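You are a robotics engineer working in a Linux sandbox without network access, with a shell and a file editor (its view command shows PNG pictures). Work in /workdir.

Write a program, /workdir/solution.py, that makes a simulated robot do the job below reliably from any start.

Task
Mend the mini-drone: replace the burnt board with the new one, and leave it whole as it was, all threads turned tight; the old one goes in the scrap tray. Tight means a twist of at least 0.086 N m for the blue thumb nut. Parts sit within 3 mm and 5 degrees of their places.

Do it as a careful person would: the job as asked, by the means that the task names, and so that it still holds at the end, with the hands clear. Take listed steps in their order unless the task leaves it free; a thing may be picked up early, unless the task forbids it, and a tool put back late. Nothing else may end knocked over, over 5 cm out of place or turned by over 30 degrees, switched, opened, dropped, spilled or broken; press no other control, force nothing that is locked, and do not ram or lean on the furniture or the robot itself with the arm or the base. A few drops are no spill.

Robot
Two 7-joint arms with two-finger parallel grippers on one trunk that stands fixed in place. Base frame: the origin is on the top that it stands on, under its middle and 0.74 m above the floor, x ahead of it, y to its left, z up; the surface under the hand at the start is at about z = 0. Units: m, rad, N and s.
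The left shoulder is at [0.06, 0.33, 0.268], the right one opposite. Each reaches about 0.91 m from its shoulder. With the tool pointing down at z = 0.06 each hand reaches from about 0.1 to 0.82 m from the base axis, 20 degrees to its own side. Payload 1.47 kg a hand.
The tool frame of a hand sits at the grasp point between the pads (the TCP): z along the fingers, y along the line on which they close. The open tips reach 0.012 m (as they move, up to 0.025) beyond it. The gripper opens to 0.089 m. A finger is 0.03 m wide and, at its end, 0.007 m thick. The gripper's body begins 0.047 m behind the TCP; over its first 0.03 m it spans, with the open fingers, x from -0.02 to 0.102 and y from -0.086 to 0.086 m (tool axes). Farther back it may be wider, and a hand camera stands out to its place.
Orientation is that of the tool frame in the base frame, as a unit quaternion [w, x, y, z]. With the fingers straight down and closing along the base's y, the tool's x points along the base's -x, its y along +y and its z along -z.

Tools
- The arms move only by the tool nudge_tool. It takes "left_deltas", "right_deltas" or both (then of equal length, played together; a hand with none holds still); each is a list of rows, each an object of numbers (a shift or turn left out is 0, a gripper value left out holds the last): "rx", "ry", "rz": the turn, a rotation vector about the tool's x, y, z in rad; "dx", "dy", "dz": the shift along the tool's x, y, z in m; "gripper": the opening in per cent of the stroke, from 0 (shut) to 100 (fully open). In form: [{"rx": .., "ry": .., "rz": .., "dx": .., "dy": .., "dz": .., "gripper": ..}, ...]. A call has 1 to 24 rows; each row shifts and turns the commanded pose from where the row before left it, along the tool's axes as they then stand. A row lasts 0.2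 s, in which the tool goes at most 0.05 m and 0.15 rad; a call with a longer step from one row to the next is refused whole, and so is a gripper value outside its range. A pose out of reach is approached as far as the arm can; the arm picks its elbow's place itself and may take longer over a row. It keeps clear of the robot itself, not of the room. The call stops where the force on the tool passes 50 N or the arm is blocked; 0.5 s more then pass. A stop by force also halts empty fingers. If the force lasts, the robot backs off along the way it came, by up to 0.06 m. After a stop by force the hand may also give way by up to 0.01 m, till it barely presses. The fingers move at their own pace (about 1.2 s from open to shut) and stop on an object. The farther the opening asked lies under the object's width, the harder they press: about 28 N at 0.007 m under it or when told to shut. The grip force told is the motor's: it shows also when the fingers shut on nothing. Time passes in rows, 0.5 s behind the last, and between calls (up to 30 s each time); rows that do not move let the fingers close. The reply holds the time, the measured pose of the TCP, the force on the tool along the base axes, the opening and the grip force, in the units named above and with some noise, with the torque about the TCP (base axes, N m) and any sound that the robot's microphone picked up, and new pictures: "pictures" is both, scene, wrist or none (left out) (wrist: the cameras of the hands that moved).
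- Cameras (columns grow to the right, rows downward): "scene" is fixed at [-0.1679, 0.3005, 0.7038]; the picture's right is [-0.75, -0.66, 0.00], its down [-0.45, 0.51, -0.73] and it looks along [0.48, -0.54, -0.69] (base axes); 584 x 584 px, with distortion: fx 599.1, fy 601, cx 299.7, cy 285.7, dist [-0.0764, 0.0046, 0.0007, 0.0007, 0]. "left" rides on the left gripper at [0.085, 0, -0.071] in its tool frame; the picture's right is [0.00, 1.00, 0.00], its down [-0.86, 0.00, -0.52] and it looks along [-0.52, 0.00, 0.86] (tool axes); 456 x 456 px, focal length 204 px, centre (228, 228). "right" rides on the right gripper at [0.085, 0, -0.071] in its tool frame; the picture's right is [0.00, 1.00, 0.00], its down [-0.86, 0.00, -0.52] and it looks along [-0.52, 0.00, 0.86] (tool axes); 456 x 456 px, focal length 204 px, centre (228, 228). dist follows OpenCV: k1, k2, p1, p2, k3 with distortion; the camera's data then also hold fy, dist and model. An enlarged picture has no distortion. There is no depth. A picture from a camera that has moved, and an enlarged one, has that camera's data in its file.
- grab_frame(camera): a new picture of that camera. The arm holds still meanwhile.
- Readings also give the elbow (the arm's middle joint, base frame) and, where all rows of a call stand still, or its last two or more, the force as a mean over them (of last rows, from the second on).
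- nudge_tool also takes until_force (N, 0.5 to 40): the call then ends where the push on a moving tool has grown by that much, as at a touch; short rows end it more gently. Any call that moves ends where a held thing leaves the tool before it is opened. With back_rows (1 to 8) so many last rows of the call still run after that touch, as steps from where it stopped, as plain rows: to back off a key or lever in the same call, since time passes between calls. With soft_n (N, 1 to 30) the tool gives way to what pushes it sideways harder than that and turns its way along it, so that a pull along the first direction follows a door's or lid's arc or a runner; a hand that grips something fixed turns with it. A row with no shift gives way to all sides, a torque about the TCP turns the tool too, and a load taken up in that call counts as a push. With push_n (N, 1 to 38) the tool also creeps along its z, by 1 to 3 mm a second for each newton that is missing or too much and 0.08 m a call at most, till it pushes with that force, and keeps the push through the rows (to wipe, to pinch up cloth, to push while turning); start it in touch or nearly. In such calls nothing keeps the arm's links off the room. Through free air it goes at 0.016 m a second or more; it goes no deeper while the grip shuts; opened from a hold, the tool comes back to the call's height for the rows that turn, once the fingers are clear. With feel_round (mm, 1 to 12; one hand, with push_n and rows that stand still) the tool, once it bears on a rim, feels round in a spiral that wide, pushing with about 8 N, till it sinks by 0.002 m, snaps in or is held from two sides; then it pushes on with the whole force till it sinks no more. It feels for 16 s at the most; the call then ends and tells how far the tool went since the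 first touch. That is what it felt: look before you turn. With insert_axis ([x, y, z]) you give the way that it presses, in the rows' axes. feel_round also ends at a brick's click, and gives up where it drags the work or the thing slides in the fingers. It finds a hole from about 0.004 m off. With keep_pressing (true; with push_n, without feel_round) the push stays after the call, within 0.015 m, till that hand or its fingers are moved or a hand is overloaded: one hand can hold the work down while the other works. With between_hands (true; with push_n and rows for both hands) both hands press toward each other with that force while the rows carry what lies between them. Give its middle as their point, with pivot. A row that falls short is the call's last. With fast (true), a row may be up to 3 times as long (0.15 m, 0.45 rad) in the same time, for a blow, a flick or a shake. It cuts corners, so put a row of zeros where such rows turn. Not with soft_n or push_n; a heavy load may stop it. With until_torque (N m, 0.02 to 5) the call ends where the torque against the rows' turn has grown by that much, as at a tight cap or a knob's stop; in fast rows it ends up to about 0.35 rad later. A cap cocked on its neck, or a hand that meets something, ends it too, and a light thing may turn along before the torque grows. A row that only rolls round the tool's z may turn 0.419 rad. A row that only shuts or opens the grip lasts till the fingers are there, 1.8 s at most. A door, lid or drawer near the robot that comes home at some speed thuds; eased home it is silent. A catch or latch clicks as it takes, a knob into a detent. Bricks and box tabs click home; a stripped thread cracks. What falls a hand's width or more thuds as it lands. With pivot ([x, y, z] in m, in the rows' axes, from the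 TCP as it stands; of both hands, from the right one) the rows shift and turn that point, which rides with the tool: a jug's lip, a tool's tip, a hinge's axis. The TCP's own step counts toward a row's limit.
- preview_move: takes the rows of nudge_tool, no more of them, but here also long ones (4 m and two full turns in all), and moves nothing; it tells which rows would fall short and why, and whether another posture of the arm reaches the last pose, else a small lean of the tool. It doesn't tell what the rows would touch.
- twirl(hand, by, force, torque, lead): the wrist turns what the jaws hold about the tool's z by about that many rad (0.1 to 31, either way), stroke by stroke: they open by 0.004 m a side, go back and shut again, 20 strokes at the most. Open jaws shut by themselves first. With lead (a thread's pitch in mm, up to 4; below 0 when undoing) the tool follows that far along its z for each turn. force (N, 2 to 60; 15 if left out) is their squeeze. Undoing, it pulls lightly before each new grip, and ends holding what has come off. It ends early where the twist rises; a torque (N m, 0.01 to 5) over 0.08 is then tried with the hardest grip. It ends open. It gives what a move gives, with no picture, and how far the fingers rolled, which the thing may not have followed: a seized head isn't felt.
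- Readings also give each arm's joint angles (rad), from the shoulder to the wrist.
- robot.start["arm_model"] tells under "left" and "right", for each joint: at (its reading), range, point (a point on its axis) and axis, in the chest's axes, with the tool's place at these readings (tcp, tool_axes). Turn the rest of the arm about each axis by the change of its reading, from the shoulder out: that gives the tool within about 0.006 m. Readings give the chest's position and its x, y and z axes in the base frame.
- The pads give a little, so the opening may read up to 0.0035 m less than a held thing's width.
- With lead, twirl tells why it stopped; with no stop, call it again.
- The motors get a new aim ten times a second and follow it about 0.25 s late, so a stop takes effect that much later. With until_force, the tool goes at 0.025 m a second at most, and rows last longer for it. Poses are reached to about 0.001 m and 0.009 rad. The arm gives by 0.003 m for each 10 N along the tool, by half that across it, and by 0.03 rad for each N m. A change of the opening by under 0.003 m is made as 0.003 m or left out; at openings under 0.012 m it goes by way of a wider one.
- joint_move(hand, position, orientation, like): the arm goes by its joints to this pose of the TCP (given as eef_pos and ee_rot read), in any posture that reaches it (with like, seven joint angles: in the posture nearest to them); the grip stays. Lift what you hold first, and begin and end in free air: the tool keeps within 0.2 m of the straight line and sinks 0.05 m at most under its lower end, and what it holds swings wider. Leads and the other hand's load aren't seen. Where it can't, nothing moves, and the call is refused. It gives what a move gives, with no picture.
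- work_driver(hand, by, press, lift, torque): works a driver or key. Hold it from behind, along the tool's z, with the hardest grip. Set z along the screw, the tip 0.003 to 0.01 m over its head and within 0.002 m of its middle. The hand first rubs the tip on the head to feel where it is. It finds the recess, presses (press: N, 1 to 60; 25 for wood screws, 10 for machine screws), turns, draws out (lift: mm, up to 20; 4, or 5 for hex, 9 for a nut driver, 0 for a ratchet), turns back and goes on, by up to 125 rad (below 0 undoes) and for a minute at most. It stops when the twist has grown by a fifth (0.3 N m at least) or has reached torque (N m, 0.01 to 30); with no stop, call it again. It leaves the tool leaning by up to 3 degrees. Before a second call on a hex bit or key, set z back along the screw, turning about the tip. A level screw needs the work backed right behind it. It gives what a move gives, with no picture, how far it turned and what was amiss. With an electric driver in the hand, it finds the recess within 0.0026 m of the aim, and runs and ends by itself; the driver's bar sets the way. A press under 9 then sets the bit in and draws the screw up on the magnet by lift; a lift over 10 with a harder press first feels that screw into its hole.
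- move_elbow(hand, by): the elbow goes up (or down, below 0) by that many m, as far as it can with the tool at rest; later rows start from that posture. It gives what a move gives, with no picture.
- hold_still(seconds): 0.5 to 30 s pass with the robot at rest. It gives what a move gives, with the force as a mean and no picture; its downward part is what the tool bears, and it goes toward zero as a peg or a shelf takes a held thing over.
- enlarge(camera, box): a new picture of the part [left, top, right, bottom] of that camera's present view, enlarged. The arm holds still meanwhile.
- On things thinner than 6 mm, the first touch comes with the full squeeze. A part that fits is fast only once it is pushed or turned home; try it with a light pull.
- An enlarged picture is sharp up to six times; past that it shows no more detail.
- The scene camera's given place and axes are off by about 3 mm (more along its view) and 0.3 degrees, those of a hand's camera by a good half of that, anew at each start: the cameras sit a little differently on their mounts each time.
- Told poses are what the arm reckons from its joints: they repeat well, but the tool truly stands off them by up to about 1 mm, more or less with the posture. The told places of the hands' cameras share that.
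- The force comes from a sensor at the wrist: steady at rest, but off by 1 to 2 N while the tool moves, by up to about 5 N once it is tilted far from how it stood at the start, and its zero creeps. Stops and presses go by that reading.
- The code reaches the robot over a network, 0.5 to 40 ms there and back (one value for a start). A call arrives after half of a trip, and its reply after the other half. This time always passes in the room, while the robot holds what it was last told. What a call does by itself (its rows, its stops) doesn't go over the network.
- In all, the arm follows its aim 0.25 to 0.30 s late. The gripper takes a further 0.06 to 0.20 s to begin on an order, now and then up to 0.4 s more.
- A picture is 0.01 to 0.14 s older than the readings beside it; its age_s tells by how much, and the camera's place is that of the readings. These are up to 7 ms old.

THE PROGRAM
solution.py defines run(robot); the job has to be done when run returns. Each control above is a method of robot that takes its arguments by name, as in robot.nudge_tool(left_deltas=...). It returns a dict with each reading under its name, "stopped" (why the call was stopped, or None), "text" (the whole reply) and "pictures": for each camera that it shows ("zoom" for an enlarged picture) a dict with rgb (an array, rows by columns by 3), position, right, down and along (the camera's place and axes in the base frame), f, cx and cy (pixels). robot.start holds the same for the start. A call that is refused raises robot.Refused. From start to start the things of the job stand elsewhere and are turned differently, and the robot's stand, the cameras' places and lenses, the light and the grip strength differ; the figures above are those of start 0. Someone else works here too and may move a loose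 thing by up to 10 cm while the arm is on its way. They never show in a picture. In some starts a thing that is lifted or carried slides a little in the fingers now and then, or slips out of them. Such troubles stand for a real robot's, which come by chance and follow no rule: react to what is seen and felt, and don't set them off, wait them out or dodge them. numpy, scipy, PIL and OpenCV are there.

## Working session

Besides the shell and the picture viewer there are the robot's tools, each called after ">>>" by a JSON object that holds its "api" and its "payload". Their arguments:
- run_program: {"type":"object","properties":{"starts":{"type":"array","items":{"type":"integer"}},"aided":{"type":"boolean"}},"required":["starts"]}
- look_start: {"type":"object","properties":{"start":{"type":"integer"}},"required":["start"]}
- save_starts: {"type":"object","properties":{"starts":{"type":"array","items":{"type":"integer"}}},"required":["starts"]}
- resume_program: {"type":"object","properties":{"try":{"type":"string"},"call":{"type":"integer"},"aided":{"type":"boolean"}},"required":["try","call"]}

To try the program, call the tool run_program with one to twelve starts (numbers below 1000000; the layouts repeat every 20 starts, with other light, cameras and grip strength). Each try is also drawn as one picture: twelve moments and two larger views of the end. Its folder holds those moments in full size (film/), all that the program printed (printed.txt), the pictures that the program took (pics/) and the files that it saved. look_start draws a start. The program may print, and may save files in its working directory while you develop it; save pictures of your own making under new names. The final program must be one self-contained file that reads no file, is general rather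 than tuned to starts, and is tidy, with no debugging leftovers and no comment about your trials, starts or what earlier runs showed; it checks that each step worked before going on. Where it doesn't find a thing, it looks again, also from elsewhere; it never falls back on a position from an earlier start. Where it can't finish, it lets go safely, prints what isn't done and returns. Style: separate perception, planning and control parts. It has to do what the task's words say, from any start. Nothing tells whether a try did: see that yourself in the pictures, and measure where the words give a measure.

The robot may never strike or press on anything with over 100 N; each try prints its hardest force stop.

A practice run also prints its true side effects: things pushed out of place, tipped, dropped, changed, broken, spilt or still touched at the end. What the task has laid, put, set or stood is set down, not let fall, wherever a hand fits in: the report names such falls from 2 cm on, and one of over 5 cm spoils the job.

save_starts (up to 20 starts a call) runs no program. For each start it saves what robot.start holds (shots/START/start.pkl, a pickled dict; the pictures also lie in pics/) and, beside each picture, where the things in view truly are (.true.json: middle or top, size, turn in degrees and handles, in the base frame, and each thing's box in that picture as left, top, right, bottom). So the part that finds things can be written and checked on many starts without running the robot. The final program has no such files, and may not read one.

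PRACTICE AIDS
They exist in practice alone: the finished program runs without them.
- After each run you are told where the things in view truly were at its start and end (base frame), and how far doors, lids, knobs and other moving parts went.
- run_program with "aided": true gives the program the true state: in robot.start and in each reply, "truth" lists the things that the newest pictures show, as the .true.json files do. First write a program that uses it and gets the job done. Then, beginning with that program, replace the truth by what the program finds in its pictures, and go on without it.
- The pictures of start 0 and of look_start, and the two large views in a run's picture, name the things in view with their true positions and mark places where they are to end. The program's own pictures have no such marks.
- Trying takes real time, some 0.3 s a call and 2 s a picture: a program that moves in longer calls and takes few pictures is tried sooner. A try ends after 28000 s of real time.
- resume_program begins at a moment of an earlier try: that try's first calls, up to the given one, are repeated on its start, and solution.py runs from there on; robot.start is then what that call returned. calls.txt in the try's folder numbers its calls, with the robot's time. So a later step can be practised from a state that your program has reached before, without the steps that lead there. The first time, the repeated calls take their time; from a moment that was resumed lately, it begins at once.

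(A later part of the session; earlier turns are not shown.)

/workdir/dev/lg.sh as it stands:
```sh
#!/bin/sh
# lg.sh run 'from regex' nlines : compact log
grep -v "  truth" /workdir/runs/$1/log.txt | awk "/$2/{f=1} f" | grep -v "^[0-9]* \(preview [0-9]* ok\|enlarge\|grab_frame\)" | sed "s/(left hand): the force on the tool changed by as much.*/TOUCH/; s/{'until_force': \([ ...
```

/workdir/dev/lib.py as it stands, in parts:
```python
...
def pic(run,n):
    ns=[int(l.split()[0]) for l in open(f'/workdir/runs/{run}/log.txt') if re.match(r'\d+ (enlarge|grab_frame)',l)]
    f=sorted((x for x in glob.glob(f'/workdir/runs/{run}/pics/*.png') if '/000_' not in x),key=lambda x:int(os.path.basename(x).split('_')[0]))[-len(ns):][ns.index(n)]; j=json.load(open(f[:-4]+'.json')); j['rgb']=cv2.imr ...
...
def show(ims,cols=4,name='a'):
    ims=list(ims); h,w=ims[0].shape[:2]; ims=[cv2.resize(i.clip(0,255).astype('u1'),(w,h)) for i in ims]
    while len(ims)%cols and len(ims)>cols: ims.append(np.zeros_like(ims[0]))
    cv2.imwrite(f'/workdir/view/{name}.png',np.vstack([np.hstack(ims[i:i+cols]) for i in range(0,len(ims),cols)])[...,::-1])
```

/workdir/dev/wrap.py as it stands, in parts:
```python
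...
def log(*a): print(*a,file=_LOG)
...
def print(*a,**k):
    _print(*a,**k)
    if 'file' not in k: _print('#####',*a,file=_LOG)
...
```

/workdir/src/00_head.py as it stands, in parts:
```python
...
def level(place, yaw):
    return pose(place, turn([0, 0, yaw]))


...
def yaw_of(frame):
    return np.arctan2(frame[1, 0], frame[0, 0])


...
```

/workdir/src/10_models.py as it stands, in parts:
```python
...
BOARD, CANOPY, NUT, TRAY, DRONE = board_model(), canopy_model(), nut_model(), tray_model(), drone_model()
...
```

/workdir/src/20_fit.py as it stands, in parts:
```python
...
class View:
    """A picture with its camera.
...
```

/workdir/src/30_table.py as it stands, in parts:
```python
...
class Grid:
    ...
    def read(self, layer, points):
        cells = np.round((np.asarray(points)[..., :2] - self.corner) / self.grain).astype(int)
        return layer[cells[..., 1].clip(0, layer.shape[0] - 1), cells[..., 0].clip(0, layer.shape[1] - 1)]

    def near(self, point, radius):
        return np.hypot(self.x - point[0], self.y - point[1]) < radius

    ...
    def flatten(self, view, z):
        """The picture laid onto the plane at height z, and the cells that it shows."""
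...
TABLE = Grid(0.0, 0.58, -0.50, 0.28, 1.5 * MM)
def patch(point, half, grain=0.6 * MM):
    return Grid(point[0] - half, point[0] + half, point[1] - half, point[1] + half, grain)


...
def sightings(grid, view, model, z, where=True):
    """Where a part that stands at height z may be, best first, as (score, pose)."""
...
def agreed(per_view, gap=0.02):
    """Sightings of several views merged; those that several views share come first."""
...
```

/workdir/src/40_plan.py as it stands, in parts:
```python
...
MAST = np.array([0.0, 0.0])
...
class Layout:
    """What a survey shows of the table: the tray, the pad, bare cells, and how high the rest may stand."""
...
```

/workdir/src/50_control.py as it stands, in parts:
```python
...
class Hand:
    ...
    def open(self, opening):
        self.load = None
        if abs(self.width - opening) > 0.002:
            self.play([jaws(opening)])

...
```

```bash
cd /workdir; grep "^EXP" runs/015_start2/log.txt | sed "s/np.float64//g; s/'duct', //; s/'blue', //g; s/, / /g" | cut -c5-130
```

```text
open yaw -100.0 z 0.0816 w 0.0248 tw [-0.011] [(-82.0) (-109.0) (-115.0)]
shut yaw -100.0 z 0.0816 w 0.0156 tw [-0.] [(-82.0) (-109.0) (-115.0)]
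do yaw -102.6 z 0.0816 w 0.0156 tw [-0.171 -0.051 -0.041] [(-82.0) (-109.0) (-116.0)]
do yaw -105.5 z 0.0816 w 0.0156 tw [-0.131 -0.051 -0.041] [(-82.0) (-109.0) (-117.0)]
do yaw -108.3 z 0.0815 w 0.0156 tw [-0.15  -0.061 -0.061] [(-82.0) (-109.0) (-119.0)]
do yaw -111.2 z 0.0815 w 0.0156 tw [-0.17 -0.08 -0.07] [(-83.0) (-109.0) (-120.0)]
do yaw -114.1 z 0.0815 w 0.0159 tw [-0.171 -0.101 -0.06 ] [(-82.0) (-109.0) (-120.0)]
do yaw -117.1 z 0.0815 w 0.0159 tw [-0.13 -0.07 -0.06] [(-82.0) (-109.0) (-121.0)]
undo yaw -114.7 z 0.0814 w 0.0159 tw [0.08 0.03 0.03] [(-82.0) (-109.0) (-120.0)]
undo yaw -111.8 z 0.0814 w 0.0156 tw [0.07 0.02 0.02] [(-82.0) (-109.0) (-120.0)]
undo yaw -108.7 z 0.0814 w 0.0156 tw [0.06 0.02 0.01] [(-82.0) (-109.0) (-120.0)]
undo yaw -106.3 z 0.0814 w 0.0156 tw [ 0.08   0.02  -0.001] [(-82.0) (-109.0) (-120.0)]
undo yaw -103.2 z 0.0814 w 0.0156 tw [0.1  0.03 0.02] [(-82.0) (-109.0) (-119.0)]
undo yaw -100.3 z 0.0814 w 0.0156 tw [0.12 0.02 0.01] [(-82.0) (-109.0) (-118.0)]
undo yaw -97.7 z 0.0814 w 0.0156 tw [0.16] [(-82.0) (-109.0) (-116.0)]
undo yaw -94.6 z 0.0814 w 0.0156 tw [0.1] [(-82.0) (-109.0) (-114.0)]
undo yaw -91.6 z 0.0814 w 0.0156 tw [0.079] [(-82.0) (-109.0) (-111.0)]
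undo yaw -89.0 z 0.0814 w 0.0156 tw [0.07] [(-82.0) (-109.0) (-108.0)]
undo yaw -85.9 z 0.0814 w 0.0156 tw [0.05] [(-82.0) (-109.0) (-105.0)]
undo yaw -83.2 z 0.0814 w 0.0156 tw [0.08] [(-82.0) (-109.0) (-102.0)]
undo yaw -80.3 z 0.0814 w 0.0156 tw [0.05] [(-82.0) (-109.0) (-99.0)]
undo yaw -77.3 z 0.0814 w 0.0156 tw [0.03] [(-82.0) (-109.0) (-96.0)]
undo yaw -74.5 z 0.0814 w 0.0156 tw [0.05] [(-82.0) (-109.0) (-93.0)]
undo yaw -71.6 z 0.0814 w 0.0156 tw [0.04] [(-82.0) (-109.0) (-91.0)]
undo yaw -68.8 z 0.0814 w 0.0156 tw [0.04] [(-82.0) (-109.0) (-88.0)]
undo yaw -65.8 z 0.0814 w 0.0156 tw [0.04] [(-82.0) (-109.0) (-85.0)]
undo yaw -63.1 z 0.0814 w 0.0156 tw [0.02] [(-82.0) (-109.0) (-82.0)]
undo yaw -60.3 z 0.0815 w 0.0156 tw [0.039] [(-82.0) (-109.0) (-79.0)]
undo yaw -57.1 z 0.0815 w 0.0156 tw [0.03] [(-82.0) (-109.0) (-76.0)]
undo yaw -54.4 z 0.0815 w 0.0156 tw [0.01] [(-82.0) (-109.0) (-73.0)]
undo yaw -51.7 z 0.0815 w 0.0156 tw [0.009] [(-82.0) (-109.0) (-71.0)]
undo yaw -48.8 z 0.0815 w 0.0156 tw [-0.] [(-82.0) (-109.0) (-68.0)]
do yaw -51.5 z 0.0815 w 0.0156 tw [-0.] [(-82.0) (-109.0) (-70.0)]
do yaw -54.2 z 0.0815 w 0.0156 tw [-0.031] [(-82.0) (-109.0) (-73.0)]
do yaw -57.1 z 0.0815 w 0.0156 tw [-0.03] [(-82.0) (-109.0) (-76.0)]
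do yaw -60.0 z 0.0815 w 0.0156 tw [-0.04] [(-82.0) (-109.0) (-79.0)]
do yaw -62.8 z 0.0815 w 0.0156 tw [-0.03] [(-82.0) (-109.0) (-82.0)]
do yaw -65.8 z 0.0815 w 0.0156 tw [-0.05] [(-82.0) (-109.0) (-85.0)]
do yaw -68.7 z 0.0814 w 0.0156 tw [-0.041] [(-82.0) (-109.0) (-88.0)]
do yaw -71.2 z 0.0814 w 0.0156 tw [-0.05] [(-82.0) (-109.0) (-90.0)]
do yaw -74.2 z 0.0814 w 0.0156 tw [-0.08] [(-82.0) (-109.0) (-93.0)]
do yaw -77.1 z 0.0814 w 0.0156 tw [-0.06] [(-82.0) (-109.0) (-95.0)]
do yaw -80.0 z 0.0814 w 0.0156 tw [-0.071] [(-82.0) (-109.0) (-98.0)]
do yaw -82.8 z 0.0814 w 0.0156 tw [-0.05] [(-82.0) (-109.0) (-100.0)]
do yaw -85.7 z 0.0814 w 0.0156 tw [-0.071] [(-82.0) (-109.0) (-102.0)]
do yaw -88.5 z 0.0814 w 0.0156 tw [-0.09] [(-82.0) (-109.0) (-104.0)]
do yaw -91.1 z 0.0814 w 0.0156 tw [-0.141] [(-82.0) (-109.0) (-106.0)]
do yaw -94.2 z 0.0814 w 0.0156 tw [-0.101] [(-82.0) (-109.0) (-109.0)]
do yaw -97.0 z 0.0814 w 0.0156 tw [-0.121] [(-82.0) (-109.0) (-111.0)]
do yaw -99.8 z 0.0814 w 0.0156 tw [-0.121] [(-82.0) (-109.0) (-113.0)]
open yaw -99.8 z 0.0814 w 0.0256 tw [-0.001] [(-82.0) (-109.0) (-113.0)]
```

```bash
cd /workdir
grep -il "crack" runs/*/log.txt; grep "^#####" runs/011_start*/log.txt | grep -v "done: " | cut -c1-140; grep -n "lower\|seat_error" runs/01[01]_start*/log.txt | cut -c1-100 | sed 's/runs.//; s/.log.txt//' | awk '{printf "%s | ", $0} END {print ""}' | sed 's/  */ /g' | cut -c1-3500
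```

```text
runs/011_start2/log.txt:##### look over the table: the pictures of the canopy don't agree
runs/011_start2/log.txt:##### look over the table: the pictures of the canopy don't agree
runs/011_start2/log.txt:##### look over the table: the pictures of the canopy don't agree
runs/011_start2/log.txt:##### look over the table: the pictures of the canopy don't agree
runs/011_start2/log.txt:##### look over the table: the pictures of the canopy don't agree
runs/011_start2/log.txt:##### calls 83 wall 161
runs/011_start4/log.txt:##### fit the new board: the new board isn't in view
runs/011_start4/log.txt:##### fit the new board: the new board isn't in view
runs/011_start4/log.txt:##### fit the new board: the new board isn't in view
runs/011_start4/log.txt:##### fit the new board: the new board isn't in view
runs/011_start4/log.txt:##### fit the new board: the new board isn't in view
runs/011_start4/log.txt:##### calls 398 wall 1136
runs/011_start5/log.txt:##### scrap the burnt board: the scrap tray isn't in view
runs/011_start5/log.txt:##### put the second nut back: the second nut stopped 6.8 mm above its seat
runs/011_start5/log.txt:##### put the second nut back: the second nut stopped 6.5 mm above its seat
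runs/011_start5/log.txt:##### calls 564 wall 1828
runs/011_start9/log.txt:##### scrap the burnt board: the burnt board slipped out of the fingers
runs/011_start9/log.txt:##### fit the new board: the new board stopped 11.4 mm above its seat
runs/011_start9/log.txt:##### put the canopy back: the fingers missed the canopy
runs/011_start9/log.txt:##### put the canopy back: the fingers missed the canopy
runs/011_start9/log.txt:##### put the canopy back: the fingers missed the canopy
runs/011_start9/log.txt:##### put the canopy back: the fingers missed the canopy
runs/011_start9/log.txt:##### put the canopy back: the fingers missed the canopy
runs/011_start9/log.txt:##### calls 365 wall 975
010_start0:204: lower -4.56 | 010_start0:280: lower -0.57 | 010_start0:335: lower -0.29 | 010_start0:399: lower -0.27 | 010_start0:507: lower 0.12 | 010_start0:585: lower 0.21 | 010_start0:661: lower 6.42 | 010_start0:698: lower 6.2 | 010_start0:726: lower -1.41 | 010_start0:800: lower 6.08 | 010_start0:837: lower 6.26 | 010_start0:865: lower -1.72 | 010_start0:939: lower 6.06 | 010_start1:143: lower -4.55 | 010_start1:218: lower -0.97 | 010_start1:274: lower -0.29 | 010_start1:341: lower 0.13 | 010_start1:434: lower -0.22 | 010_start1:509: lower 0.16 | 010_start1:585: lower 5.78 | 010_start1:659: lower 6.43 | 010_start1:696: lower 6.05 | 010_start1:733: lower 5.64 | 010_start4:142: lower -0.78 | 010_start4:217: lower -4.82 | 010_start4:273: lower -0.39 | 010_start5:565: lower -4.67 | 010_start5:639: lower -4.54 | 010_start5:692: lower 0.0 | 010_start5:758: lower -0.78 | 010_start5:851: lower -0.65 | 010_start5:927: lower 26.98 | 010_start5:965: lower -0.26 | 010_start5:1041: lower 9.82 | 010_start5:1078: lower 9.75 | 010_start5:1115: lower 5.69 | 010_start5:1191: lower 5.77 | 011_start4:167: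 lower 0.22 | 011_start4:266: lower -0.01 | 011_start4:334: lower -0.55 | 011_start4:413: lower -0.31 | 011_start5:169: lower 0.25 | 011_start5:267: lower 0.59 | 011_start5:335: lower -0.55 | 011_start5:477: lower 2.65 | 011_start5:582: lower 0.77 | 011_start5:605: seat_error [0.047 0.0441 0.0295] | 011_start5:692: lower 0.35 | 011_start5:714: seat_error [ 0.2708 -0.1381 0.1274] | 011_start5:799: lower 6.76 | 011_start5:838: lower 6.46 | 011_start5:879: lower 5.96 | 011_start5:904: seat_error [0.4138 4.8266 0. ] | 011_start5:1051: seat_error [0.2822 3.9023 0. ] | 011_start5:1137: lower 4.6 | 011_start5:1162: seat_error [0.1907 5.0103 0. ] | 011_start5:1409: seat_error [0.5218 0.0903 0. ] | 011_start9:167: lower -0.11 | 011_start9:265: lower -0.15 | 011_start9:332: lower -0.66 | 011_start9:563: lower 2.9 | 011_start9:656: lower 4.04 | 011_start9:673: lower 3.94 | 011_start9:755: lower 11.35 | 011_start9:794: lower -0.04 | 011_start9:817: seat_error [0.4576 0.8186 0.1101] | 
```

```bash
cd /workdir; n=$(grep -n "stopped 6" runs/011_start5/log.txt | head -1 | cut -d: -f1); sed -n "$((n-32)),$((n+50))p" runs/011_start5/log.txt | grep -v "preview\|enlarge\|truth \(burnt\|new\|duct\)" | sed "s/(left hand): the force on the tool changed by as much.*/TOUCH/; s/nudge //; s/, / /g; s/np.float64//g; s/array//g; s/  */ /g" | cut -c1-150
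```

```text
 truth blue thumb nut [0.375 -0.234 0.046] -54.0 0 [0.04 0.052]
 fit thumb nut 1 from [374.9 -232.4 39.7] y129.8 t0.6 to [374.7 -232.6 39.7] y128.7 t0.6 0.65 
 check_grip (0.26 ([-0.3455 0.2661 27.8429]) (0.2))
280 18 t=496.9 [0.1901 -0.1059 0.1513] q7 0.169 w 0.0161 F [-0.16 -0.36 -0.47] T [0.06 -0.03 0.0] 
 truth drone canopy [0.212 -0.161 0.043] -95.0 0 [0.033 0.053]
 truth blue thumb nut [0.374 -0.085 0.006] -54.0 0 [0.0 0.012]
 truth blue thumb nut [0.19 -0.107 0.13] -68.0 1 [0.124 0.137]
 fit canopy 1 from [211.5 -159.2 32.9] y174.9 t0.0 to [212.2 -160.6 32.9] y174.8 t0.0 0.68 
 fit canopy 1 from [212.2 -160.6 32.9] y174.8 t0.0 to [212.2 -160.6 32.8] y174.8 t0.0 0.67 
 fit canopy 1 from [212.4 -161.4 38.9] y174.8 t0.0 to [212.2 -160.6 32.9] y174.9 t0.0 0.66 
 fit canopy 1 from [211.9 -159.7 26.9] y174.8 t0.0 to [212.2 -160.5 32.8] y174.8 t0.0 0.66 
 fit canopy 1 from [212.2 -160.6 33.0] y174.8 t0.0 to [212.2 -160.6 33.0] y174.9 t0.0 0.68 
282 10 t=499.6 [0.243 -0.1629 0.1011] q7 0.347 w 0.0161 F [-0.07 -0.2 -0.63] T [0.01 0.0 0.01] 
 truth drone canopy [0.212 -0.161 0.043] -95.0 0 [0.033 0.053]
 truth blue thumb nut [0.374 -0.085 0.006] -54.0 0 [0.0 0.012]
 truth blue thumb nut [0.243 -0.164 0.08] -68.0 0 [0.074 0.086]
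 fit thumb nut 1 from [242.1 -162.7 73.3] y114.6 t0.2 to [242.3 -162.6 73.3] y116.1 t0.2 0.59 
 check_grip (0.23 ([-0.3455 0.2661 27.8429]) (0.2))
284 6 t=501.4 [0.2436 -0.1635 0.0919] q7 0.358 w 0.0161 F [-0.12 -0.44 -0.21] T [0.05 -0.02 0.02] 
285 11 {'until_force': 3.0} t=503.0 [0.2441 -0.1638 0.0876] q7 0.361 w 0.0161 F [-0.1 -0.6 0.2] T [0.1 0.01 0.0] stopped in row 5 TOUCH
 lower 6.76
286 2 t=503.9 [0.2437 -0.1633 0.1058] q7 0.332 w 0.0161 F [-0.3 -0.5 -0.7] T [0.08 -0.03 0.0] 
##### put the second nut back: the second nut stopped 6.8 mm above its seat
287 3 t=505.1 [0.2435 -0.1637 0.1349] q7 0.297 w 0.0161 F [-0.1 -0.4 -0.5] T [0.05 0.0 -0.01] 
 truth drone canopy [0.212 -0.161 0.043] -95.0 0 [0.033 0.053]
 truth blue thumb nut [0.374 -0.085 0.006] -54.0 0 [0.0 0.012]
 truth blue thumb nut [0.243 -0.165 0.114] -69.0 0 [0.108 0.12]
 fit thumb nut 1 from [242.6 -163.5 107.1] y114.0 t0.2 to [242.9 -163.4 107.1] y115.8 t0.2 0.63 
 check_grip (0.35 ([-0.3266 -0.0868 27.8428]) (0.2))
290 9 t=507.5 [0.1911 -0.1045 0.1526] q7 0.147 w 0.0161 F [0.0 -0.23 -0.24] T [0.03 0.04 0.01] 
 truth drone canopy [0.212 -0.161 0.043] -95.0 0 [0.033 0.053]
 truth blue thumb nut [0.374 -0.085 0.006] -54.0 0 [0.0 0.012]
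 truth blue thumb nut [0.191 -0.106 0.132] -68.0 1 [0.125 0.138]
 fit canopy 1 from [211.4 -158.8 33.0] y175.0 t0.0 to [212.1 -160.3 33.0] y174.8 t0.0 0.69 
 fit canopy 1 from [212.1 -160.3 33.0] y174.8 t0.0 to [212.1 -160.2 32.9] y174.8 t0.0 0.68 
 fit canopy 1 from [212.4 -161.0 39.0] y174.8 t0.0 to [212.1 -160.2 32.9] y174.8 t0.0 0.69 
 fit canopy 1 from [211.8 -159.5 27.0] y174.8 t0.0 to [212.1 -160.2 32.8] y174.8 t0.0 0.68 
 fit canopy 1 from [212.1 -160.2 33.0] y174.8 t0.0 to [212.1 -160.3 33.0] y174.9 t0.0 0.68 
292 10 t=510.1 [0.2433 -0.1631 0.1] q7 0.344 w 0.0161 F [-0.14 -0.48 -0.48] T [0.05 -0.03 0.01] 
 truth drone canopy [0.212 -0.161 0.043] -95.0 0 [0.033 0.053]
 truth blue thumb nut [0.374 -0.085 0.006] -54.0 0 [0.0 0.012]
 truth blue thumb nut [0.243 -0.164 0.079] -68.0 1 [0.073 0.085]
 fit thumb nut 1 from [242.8 -162.9 72.2] y116.3 t0.1 to [242.8 -162.4 72.2] y117.0 t0.1 0.58 
 check_grip (0.32 ([-0.7479 -0.3059 27.8412]) (0.2))
294 6 t=511.9 [0.243 -0.1637 0.0918] q7 0.36 w 0.0161 F [0.03 -0.35 -0.26] T [0.05 0.0 0.0] 
295 11 {'until_force': 3.0} t=513.7 [0.2427 -0.1636 0.0873] q7 0.367 w 0.0161 F [0.1 0.1 -0.1] T [0.02 -0.01 0.0] stopped in row 6 TOUCH
 lower 6.46
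296 2 t=514.6 [0.243 -0.1634 0.1048] q7 0.344 w 0.0161 F [0.0 -0.2 -0.6] T [0.03 0.0 -0.01] 
##### put the second nut back: the second nut stopped 6.5 mm above its seat
297 3 t=515.8 [0.2423 -0.1638 0.1354] q7 0.305 w 0.0161 F [0.0 -0.1 -0.2] T [0.01 -0.01 0.0] 
 truth drone canopy [0.212 -0.161 0.043] -95.0 0 [0.033 0.053]
 truth blue thumb nut [0.374 -0.085 0.006] -54.0 0 [0.0 0.012]
 truth blue thumb nut [0.242 -0.165 0.114] -69.0 0 [0.108 0.121]
 fit thumb nut 1 from [241.8 -163.0 107.6] y116.5 t0.2 to [241.9 -163.0 107.6] y117.3 t0.2 0.56 
 check_grip (0.06 ([-0.7479 -0.3059 27.8412]) (0.2))
```

```bash
cd /workdir; n=$(grep -n "missed the canopy" runs/011_start9/log.txt | head -1 | cut -d: -f1); sed -n "$((n-45)),$((n+12))p" runs/011_start9/log.txt | grep -v "preview [0-9]* ok\|enlarge\|truth \(burnt\|new\|duct\|blue\)" | sed "s/(left hand): the force on the tool changed by as much.*/TOUCH/; s/nudge //; s/, / /g; s/np.float64//g; s/array//g; s/  */ /g" | cut -c1-170
cat > dev/v.py <<'E'
exec(open('dev/lib.py').read())
ims=[]
for run in ('011_start9','011_start4','011_start5'):
    ns=[int(l.split()[0]) for l in open(f'runs/{run}/log.txt') if re.match(r'\d+ grab_frame',l)]
    views=[View(pic(run,n)) for n in ns[1:3]]
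    fr=agreed([sightings(TABLE,v,DRONE,0.0,~TABLE.near(MAST,0.12)) for v in views])[0][1]
    L=Layout(views,level(fr[:3,3],yaw_of(fr)))
    a=TABLE.flatten(views[0],0)[0]; b=TABLE.flatten(views[1],0)[0]
    c=np.dstack([L.bare*200,L.heights*900,L.depth*0])
    ims+=[x[::-1] for x in (a,b,c)]
show([np.transpose(i,(1,0,2))[::-1] for i in ims],3)
E
python3 dev/v.py
```

```text
 fit board 1 from [208.0 -163.0 33.0] y-160.0 t0.0 to [207.7 -163.0 33.0] y-164.8 t0.0 0.91 
 fit board 2 from [207.7 -163.0 33.0] y-164.8 t0.0 to [207.8 -162.9 33.6] y-164.8 t0.3 0.91 
 fit plate 2 from [208.3 -162.9 33.0] y-164.9 t0.0 to [208.1 -163.3 32.8] y-165.0 t0.0 0.91 
 seat_error [0.4576 0.8186 0.1101]
##### done: fit the new board
292 17 t=514.4 [0.5219 0.105 0.1186] q7 0.747 w 0.0465 F [-0.02 0.13 0.28] T [-0.03 0.03 -0.01] 
 truth drone canopy [0.581 0.12 0.01] -75.0 0 [0.0 0.02]
294 8 t=516.5 [0.5804 0.1204 0.1199] q7 0.684 w 0.0465 F [0.15 0.21 0.29] T [-0.04 0.0 -0.02] 
 truth drone canopy [0.581 0.12 0.01] -75.0 0 [0.0 0.02]
 fit canopy 1 from [579.2 120.0 0.0] y-165.3 t0.0 to [580.3 120.5 -0.0] y-165.1 t0.0 0.78 
 fit canopy 2 from [580.3 120.5 -0.0] y-165.1 t0.0 to [580.5 120.2 0.5] y-165.2 t0.4 0.76 
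 fit canopy 2 from [581.1 120.6 6.0] y-165.1 t0.0 to [580.5 120.2 0.5] y-165.2 t0.4 0.76 
 fit canopy 2 from [579.5 120.3 -6.0] y-165.1 t0.0 to [580.5 120.2 0.5] y-165.2 t0.4 0.76 
297 1 [65] t=518.0 [0.5804 0.1204 0.1199] q7 0.684 w 0.0585 F [-0.04 0.19 0.25] T [-0.01 0.0 -0.02] 
298 6 t=519.7 [0.5804 0.1204 0.1199] q7 0.684 w 0.0585 F [-0.04 0.19 0.21] T [-0.04 0.01 -0.02] 
 truth drone canopy [0.581 0.12 0.01] -75.0 0 [0.0 0.02]
 fit canopy 1 from [580.5 120.2 0.5] y-165.2 t0.0 to [580.3 120.1 0.4] y-165.2 t0.0 0.91 
300 7 t=521.7 [0.5799 0.1193 0.0841] q7 0.696 w 0.0585 F [-0.05 0.1 0.29] T [-0.01 0.0 -0.01] 
301 5 t=523.2 [0.5805 0.1208 0.0829] q7 0.693 w 0.0585 F [-0.13 0.24 0.37] T [-0.04 -0.01 -0.01] 
302 5 t=524.7 [0.581 0.1199 0.0839] q7 0.695 w 0.0585 F [-0.07 0.31 0.41] T [-0.08 -0.01 -0.02] 
303 13 {'until_force': 3.0} t=528.0 [0.5808 0.12 0.0659] q7 0.698 w 0.0585 F [-0.1 0.1 0.7] T [-0.02 -0.01 -0.02] 
 held_as [-0.5502 -0. 65.4495] 0.1
304 1 [0] t=529.5 [0.5807 0.1195 0.0655] q7 0.696 w 0.0 F [-0.08 0.33 0.29] T [0.0 -0.02 -0.02] 
##### put the canopy back: the fingers missed the canopy
305 5 t=531.0 [0.5798 0.1198 0.1351] q7 0.682 w 0.0 F [-0.3 0.3 0.5] T [-0.05 -0.04 -0.01] 
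307 7 t=533.0 [0.5225 0.1046 0.1204] q7 0.752 w 0.0 F [0.08 0.2 0.23] T [0.0 0.03 -0.02] 
 truth drone canopy [0.581 0.12 0.01] -75.0 0 [0.0 0.02]
309 7 t=534.9 [0.5806 0.1205 0.1205] q7 0.679 w 0.0 F [0.09 0.42 0.34] T [-0.06 -0.02 -0.02] 
```

View /workdir/view/a.png

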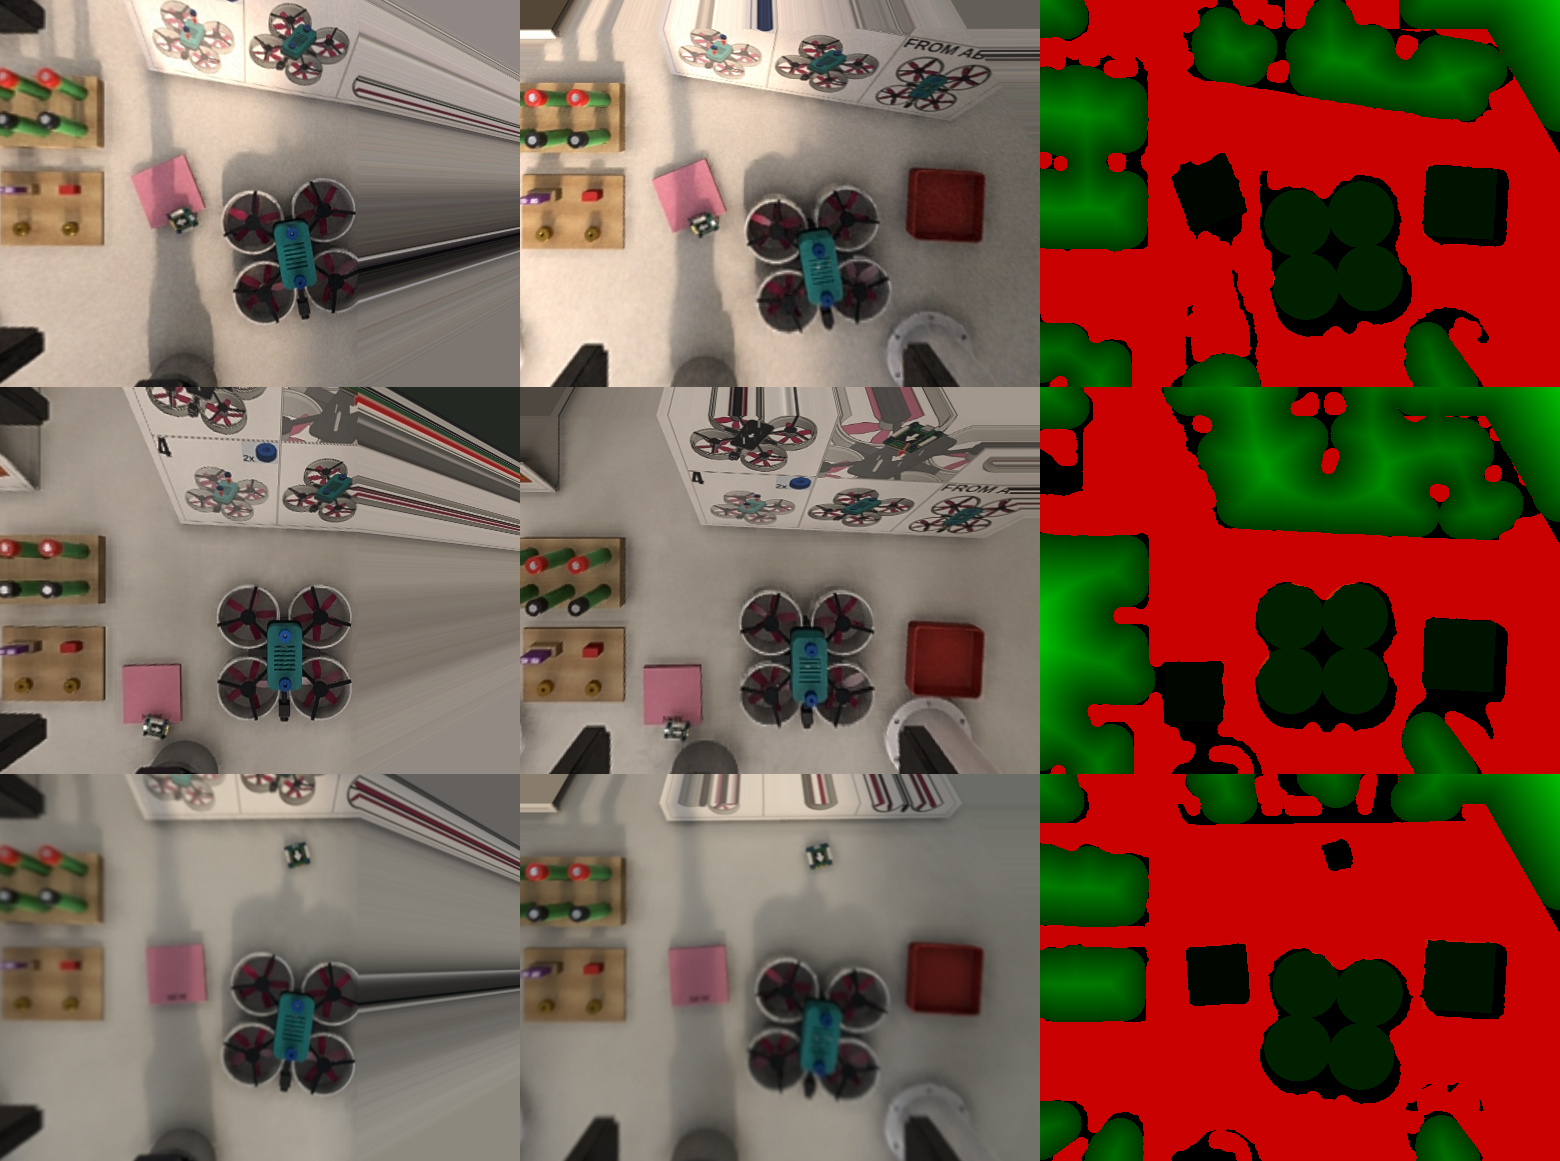

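```bash
cd /workdir; dev/lg.sh 011_start4 'done: scrap' 42 190; echo; n=$(grep -n "tray isn" runs/011_start5/log.txt | head -1 | cut -d: -f1); sed -n "$((n-90)),$((n+45))p" runs/011_start5/log.txt | grep "fit tray\|survey\|find_tray\|enlarge\|fall" | cut -c1-150
```

```text
##### done: scrap the burnt board
179 1 [100] t=340.6 [0.1994 -0.3496 0.0706] q7 1.309 w 0.0888 F [0.28 -0.35 0.26] T [0.04 0.02 0.0] 
180 20 t=345.2 [0.2996 -0.0493 0.3293] q7 -0.569 w 0.0888 F [0.08 0.31 0.22] T [-0.01 0.03 -0.01] 
182 16 t=349.0 [0.3302 -0.0801 0.3299] q7 0.988 w 0.0888 F [-0.08 -0.03 0.46] T [-0.02 -0.02 0.0] 
 survey ('[186.0 -146.0 33.0] y-172.5 t0.0' '[178.8 -350.6 12.0] y87.3 t0.0' '[123.0 47.5 8.0] y90.0 t0.0')
 candidates ['[192.0 -161.0 2.0] y-150.0 t0.0' '[120.0 -161.0 2.0] y15.0 t0.0' '[196.5 -134.0 2.0] y15.0 t0.0']
185 15 t=357.3 [0.1324 -0.1613 0.116] q7 1.487 w 0.0888 F [-0.03 -0.01 0.22] T [-0.04 -0.04 0.01] 
187 7 t=359.3 [0.1923 -0.1604 0.1166] q7 1.354 w 0.0888 F [0.14 -0.15 0.33] T [-0.01 0.02 0.01] 
 fit board 1 from [191.8 -158.2 2.0] y20.0 t0.0 to [191.1 -157.9 2.0] y20.1 t0.0 0.04 
 fit board 2 from [191.1 -157.9 2.0] y20.1 t0.0 to [191.2 -157.9 2.0] y20.1 t0.9 0.04 
 fit board 2 from [191.9 -158.1 8.0] y20.1 t0.0 to [189.7 -158.0 6.3] y11.7 t5.6 0.05 
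 fit board 2 from [190.3 -157.8 -4.0] y20.1 t0.0 to [189.9 -156.2 -7.7] y16.4 t12.4 0.04 
 fit board 2 from [191.1 -157.9 2.0] y21.4 t17.0 to [190.3 -157.9 4.1] y11.2 t4.5 0.06 
 fit board 2 from [191.9 -158.1 8.0] y21.4 t17.0 to [190.4 -159.0 9.4] y10.8 t12.2 0.06 
 fit board 2 from [190.3 -157.8 -4.0] y21.4 t17.0 to [190.6 -156.5 -4.3] y15.1 t11.8 0.04 
 fit board 2 from [191.1 -157.9 2.0] y18.8 t17.0 to [193.1 -156.4 3.8] y13.2 t32.5 0.05 
 fit board 2 from [191.9 -158.1 8.0] y18.8 t17.0 to [192.2 -156.9 12.0] y16.8 t23.2 0.04 
 fit board 2 from [190.3 -157.8 -4.0] y18.8 t17.0 to [192.2 -156.2 1.8] y7.8 t35.6 0.06 
 fit board 2 from [191.1 -157.9 2.0] y21.4 t17.0 to [189.5 -158.7 4.2] y24.4 t12.5 0.03 
 fit board 2 from [191.9 -158.1 8.0] y21.4 t17.0 to [190.4 -158.4 9.4] y20.9 t16.7 0.04 
 fit board 2 from [190.3 -157.8 -4.0] y21.4 t17.0 to [189.2 -157.9 -5.3] y21.6 t11.2 0.05 
 fit board 2 from [191.1 -157.9 2.0] y18.8 t17.0 to [192.2 -157.7 5.4] y19.6 t9.0 0.04 
 fit board 2 from [191.9 -158.1 8.0] y18.8 t17.0 to [189.1 -159.5 13.6] y10.0 t35.4 0.07 
 fit board 2 from [190.3 -157.8 -4.0] y18.8 t17.0 to [191.5 -156.7 -3.9] y17.9 t2.1 0.04 
 fit board 1 from [172.0 -127.6 2.0] y40.0 t0.0 to [172.8 -127.6 2.0] y41.6 t0.0 0.0 
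 fit board 2 from [172.8 -127.6 2.0] y41.6 t0.0 to [174.6 -128.6 6.7] y41.8 t4.5 0.05 
 fit board 2 from [174.2 -128.7 8.0] y41.6 t0.0 to [174.4 -127.6 8.7] y41.6 t4.7 0.05 
 fit board 2 from [171.4 -126.5 -4.0] y41.6 t0.0 to [170.2 -125.8 -4.4] y42.8 t8.6 0.05 
 fit board 2 from [172.8 -127.6 2.0] y42.9 t17.0 to [175.1 -128.6 5.7] y40.7 t9.4 0.05 
 fit board 2 from [174.2 -128.7 8.0] y42.9 t17.0 to [175.7 -126.5 11.4] y43.8 t21.4 0.05 
 fit board 2 from [171.4 -126.5 -4.0] y42.9 t17.0 to [171.1 -123.6 -5.0] y38.5 t17.1 0.0 
 fit board 2 from [172.8 -127.6 2.0] y40.4 t17.0 to [172.6 -125.7 -1.8] y34.3 t15.5 0.03 
 fit board 2 from [174.2 -128.7 8.0] y40.4 t17.0 to [175.2 -127.7 12.1] y39.3 t20.7 0.05 
 fit board 2 from [171.4 -126.5 -4.0] y40.4 t17.0 to [171.2 -124.2 -5.3] y32.7 t20.2 0.05 
 fit board 2 from [172.8 -127.6 2.0] y42.9 t17.0 to [168.5 -126.2 -1.8] y45.1 t26.0 0.05 
 fit board 2 from [174.2 -128.7 8.0] y42.9 t17.0 to [173.7 -130.6 8.7] y42.5 t24.2 0.03 
 fit board 2 from [171.4 -126.5 -4.0] y42.9 t17.0 to [168.5 -128.3 -3.5] y46.2 t22.9 0.03 
 fit board 2 from [172.8 -127.6 2.0] y40.4 t17.0 to [169.7 -127.4 -1.4] y45.1 t18.1 0.03 
 fit board 2 from [174.2 -128.7 8.0] y40.4 t17.0 to [172.8 -127.0 7.0] y42.6 t11.4 0.04 
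 fit board 2 from [171.4 -126.5 -4.0] y40.4 t17.0 to [172.9 -124.0 -1.6] y37.2 t18.6 0.04 
189 preview 6 fall short: row 6 (row 6: the arm would meet the other arm; short by 0.012 m and 0.0 rad; no clear posture reaches the last pose from here; it does wi
190 preview 6 fall short: row 3 4 5 6 (row 3: the arm would meet the other arm; short by 0.013 m and 0.105 rad; no clear posture reaches the last pose from here;

153 enlarge {'camera': 'left', 'box': [190, 185, 266, 261]}
157 enlarge {'camera': 'left', 'box': [174, 218, 280, 324]}
161 enlarge {'camera': 'left', 'box': [130, 43, 324, 237]}
    fit tray 1 from [276.9 -348.8 0.0] y86.7 t0.0 to [281.1 -349.6 0.0] y86.9 t0.0 0.49 
    survey ('[210.0 -159.5 33.0] y172.5 t0.0', '[279.5 -349.6 12.0] y86.8 t0.0', '[280.8 11.1 8.0] y4.4 t0.0')
168 enlarge {'camera': 'left', 'box': [132, 44, 327, 239]}
    fit tray 1 from [279.5 -349.6 0.0] y86.8 t0.0 to [280.8 -349.1 0.0] y87.0 t0.0 0.48 
    survey ('[210.0 -159.5 33.0] y172.5 t0.0', '[279.4 -349.7 12.0] y87.1 t0.0', '[280.8 10.9 8.0] y4.1 t0.0')
175 enlarge {'camera': 'left', 'box': [131, 44, 325, 238]}
    fit tray 1 from [279.4 -349.7 0.0] y87.1 t0.0 to [280.9 -349.1 0.0] y87.0 t0.0 0.48 
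179 enlarge {'camera': 'left', 'box': [130, 44, 323, 237]}
    fit tray 1 from [279.4 -349.7 0.0] y87.1 t0.0 to [280.8 -349.7 0.0] y86.9 t0.0 0.67 
    find_tray [280.8 -349.7 0.0] y86.9 t0.0
180 enlarge {'camera': 'left', 'box': [175, 219, 279, 323]}
181 preview 6 fall short: row 4 (row 4: the arm is stretched; short by 0.006 m and 0.279 rad; another posture of the arm reaches the last pose)
```

```bash
cd /workdir; cat > dev/v.py <<'E'
exec(open('dev/lib.py').read())
TB={0:(0.353,-0.087),1:(0.264,0.024),2:(0.176,-0.166),4:(0.074,0.039),5:(0.46,-0.166),9:(0.249,-0.001)}
ims=[]
for run in ('010_start0','014_start1','014_start2','014_start4','011_start5','011_start9'):
    s=int(run.split('start')[1])
    ns=[int(l.split()[0]) for l in open(f'runs/{run}/log.txt') if re.match(r'\d+ grab_frame',l)]
    views=[View(pic(run,n)) for n in ns[1:3]]
    for v in views:
        S=sightings(TABLE,v,BOARD,0.002,True)
        t=sightings(TABLE,v,BOARD,0.002,TABLE.near(TB[s],0.02))
        print(s,[(round(float(a),2),(f[:2,3]*1e3).round().astype(int).tolist()) for a,f in S],'true',[round(float(a),2) for a,f in t])
        ims.append(cv2.resize(patch(TB[s],0.05,0.5e-3).flatten(v,0.008)[0],(220,220)))
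show(ims,6)
E
python3 dev/v.py
```

```text
0 [(0.77, [351, -89]), (0.49, [477, -10]), (0.48, [494, -174]), (0.45, [512, -122])] true [0.77]
0 [(0.79, [354, -89]), (0.45, [476, -184]), (0.44, [479, -116]), (0.42, [452, -323])] true [0.79]
1 [(0.43, [226, -102]), (0.4, [258, -104]), (0.37, [240, -126]), (0.33, [152, -212])] true []
1 [(0.51, [522, -192]), (0.49, [507, -47]), (0.48, [556, -355]), (0.47, [482, -349])] true []
2 [(0.42, [309, -114]), (0.42, [310, -64]), (0.37, [380, -155]), (0.37, [303, -95])] true []
2 [(0.88, [166, -168]), (0.53, [364, 184]), (0.47, [568, -182]), (0.47, [486, -231])] true [0.88]
4 [(0.41, [260, -70]), (0.39, [242, -93]), (0.35, [143, -140]), (0.35, [228, -68])] true []
4 [(0.59, [460, -282]), (0.56, [474, -212]), (0.51, [454, -57]), (0.5, [80, 40])] true [0.5, 0.34]
5 [(0.83, [456, -165]), (0.51, [561, -16]), (0.45, [567, -156]), (0.43, [560, -120])] true [0.83]
5 [(0.87, [456, -168]), (0.46, [372, 190]), (0.4, [254, -180]), (0.39, [526, -324])] true [0.87]
9 [(0.75, [249, 3]), (0.5, [503, -26]), (0.49, [503, -192]), (0.47, [526, -142])] true [0.75]
9 [(0.51, [243, -1]), (0.48, [372, 192]), (0.45, [374, 255]), (0.43, [249, -148])] true [0.51]
```

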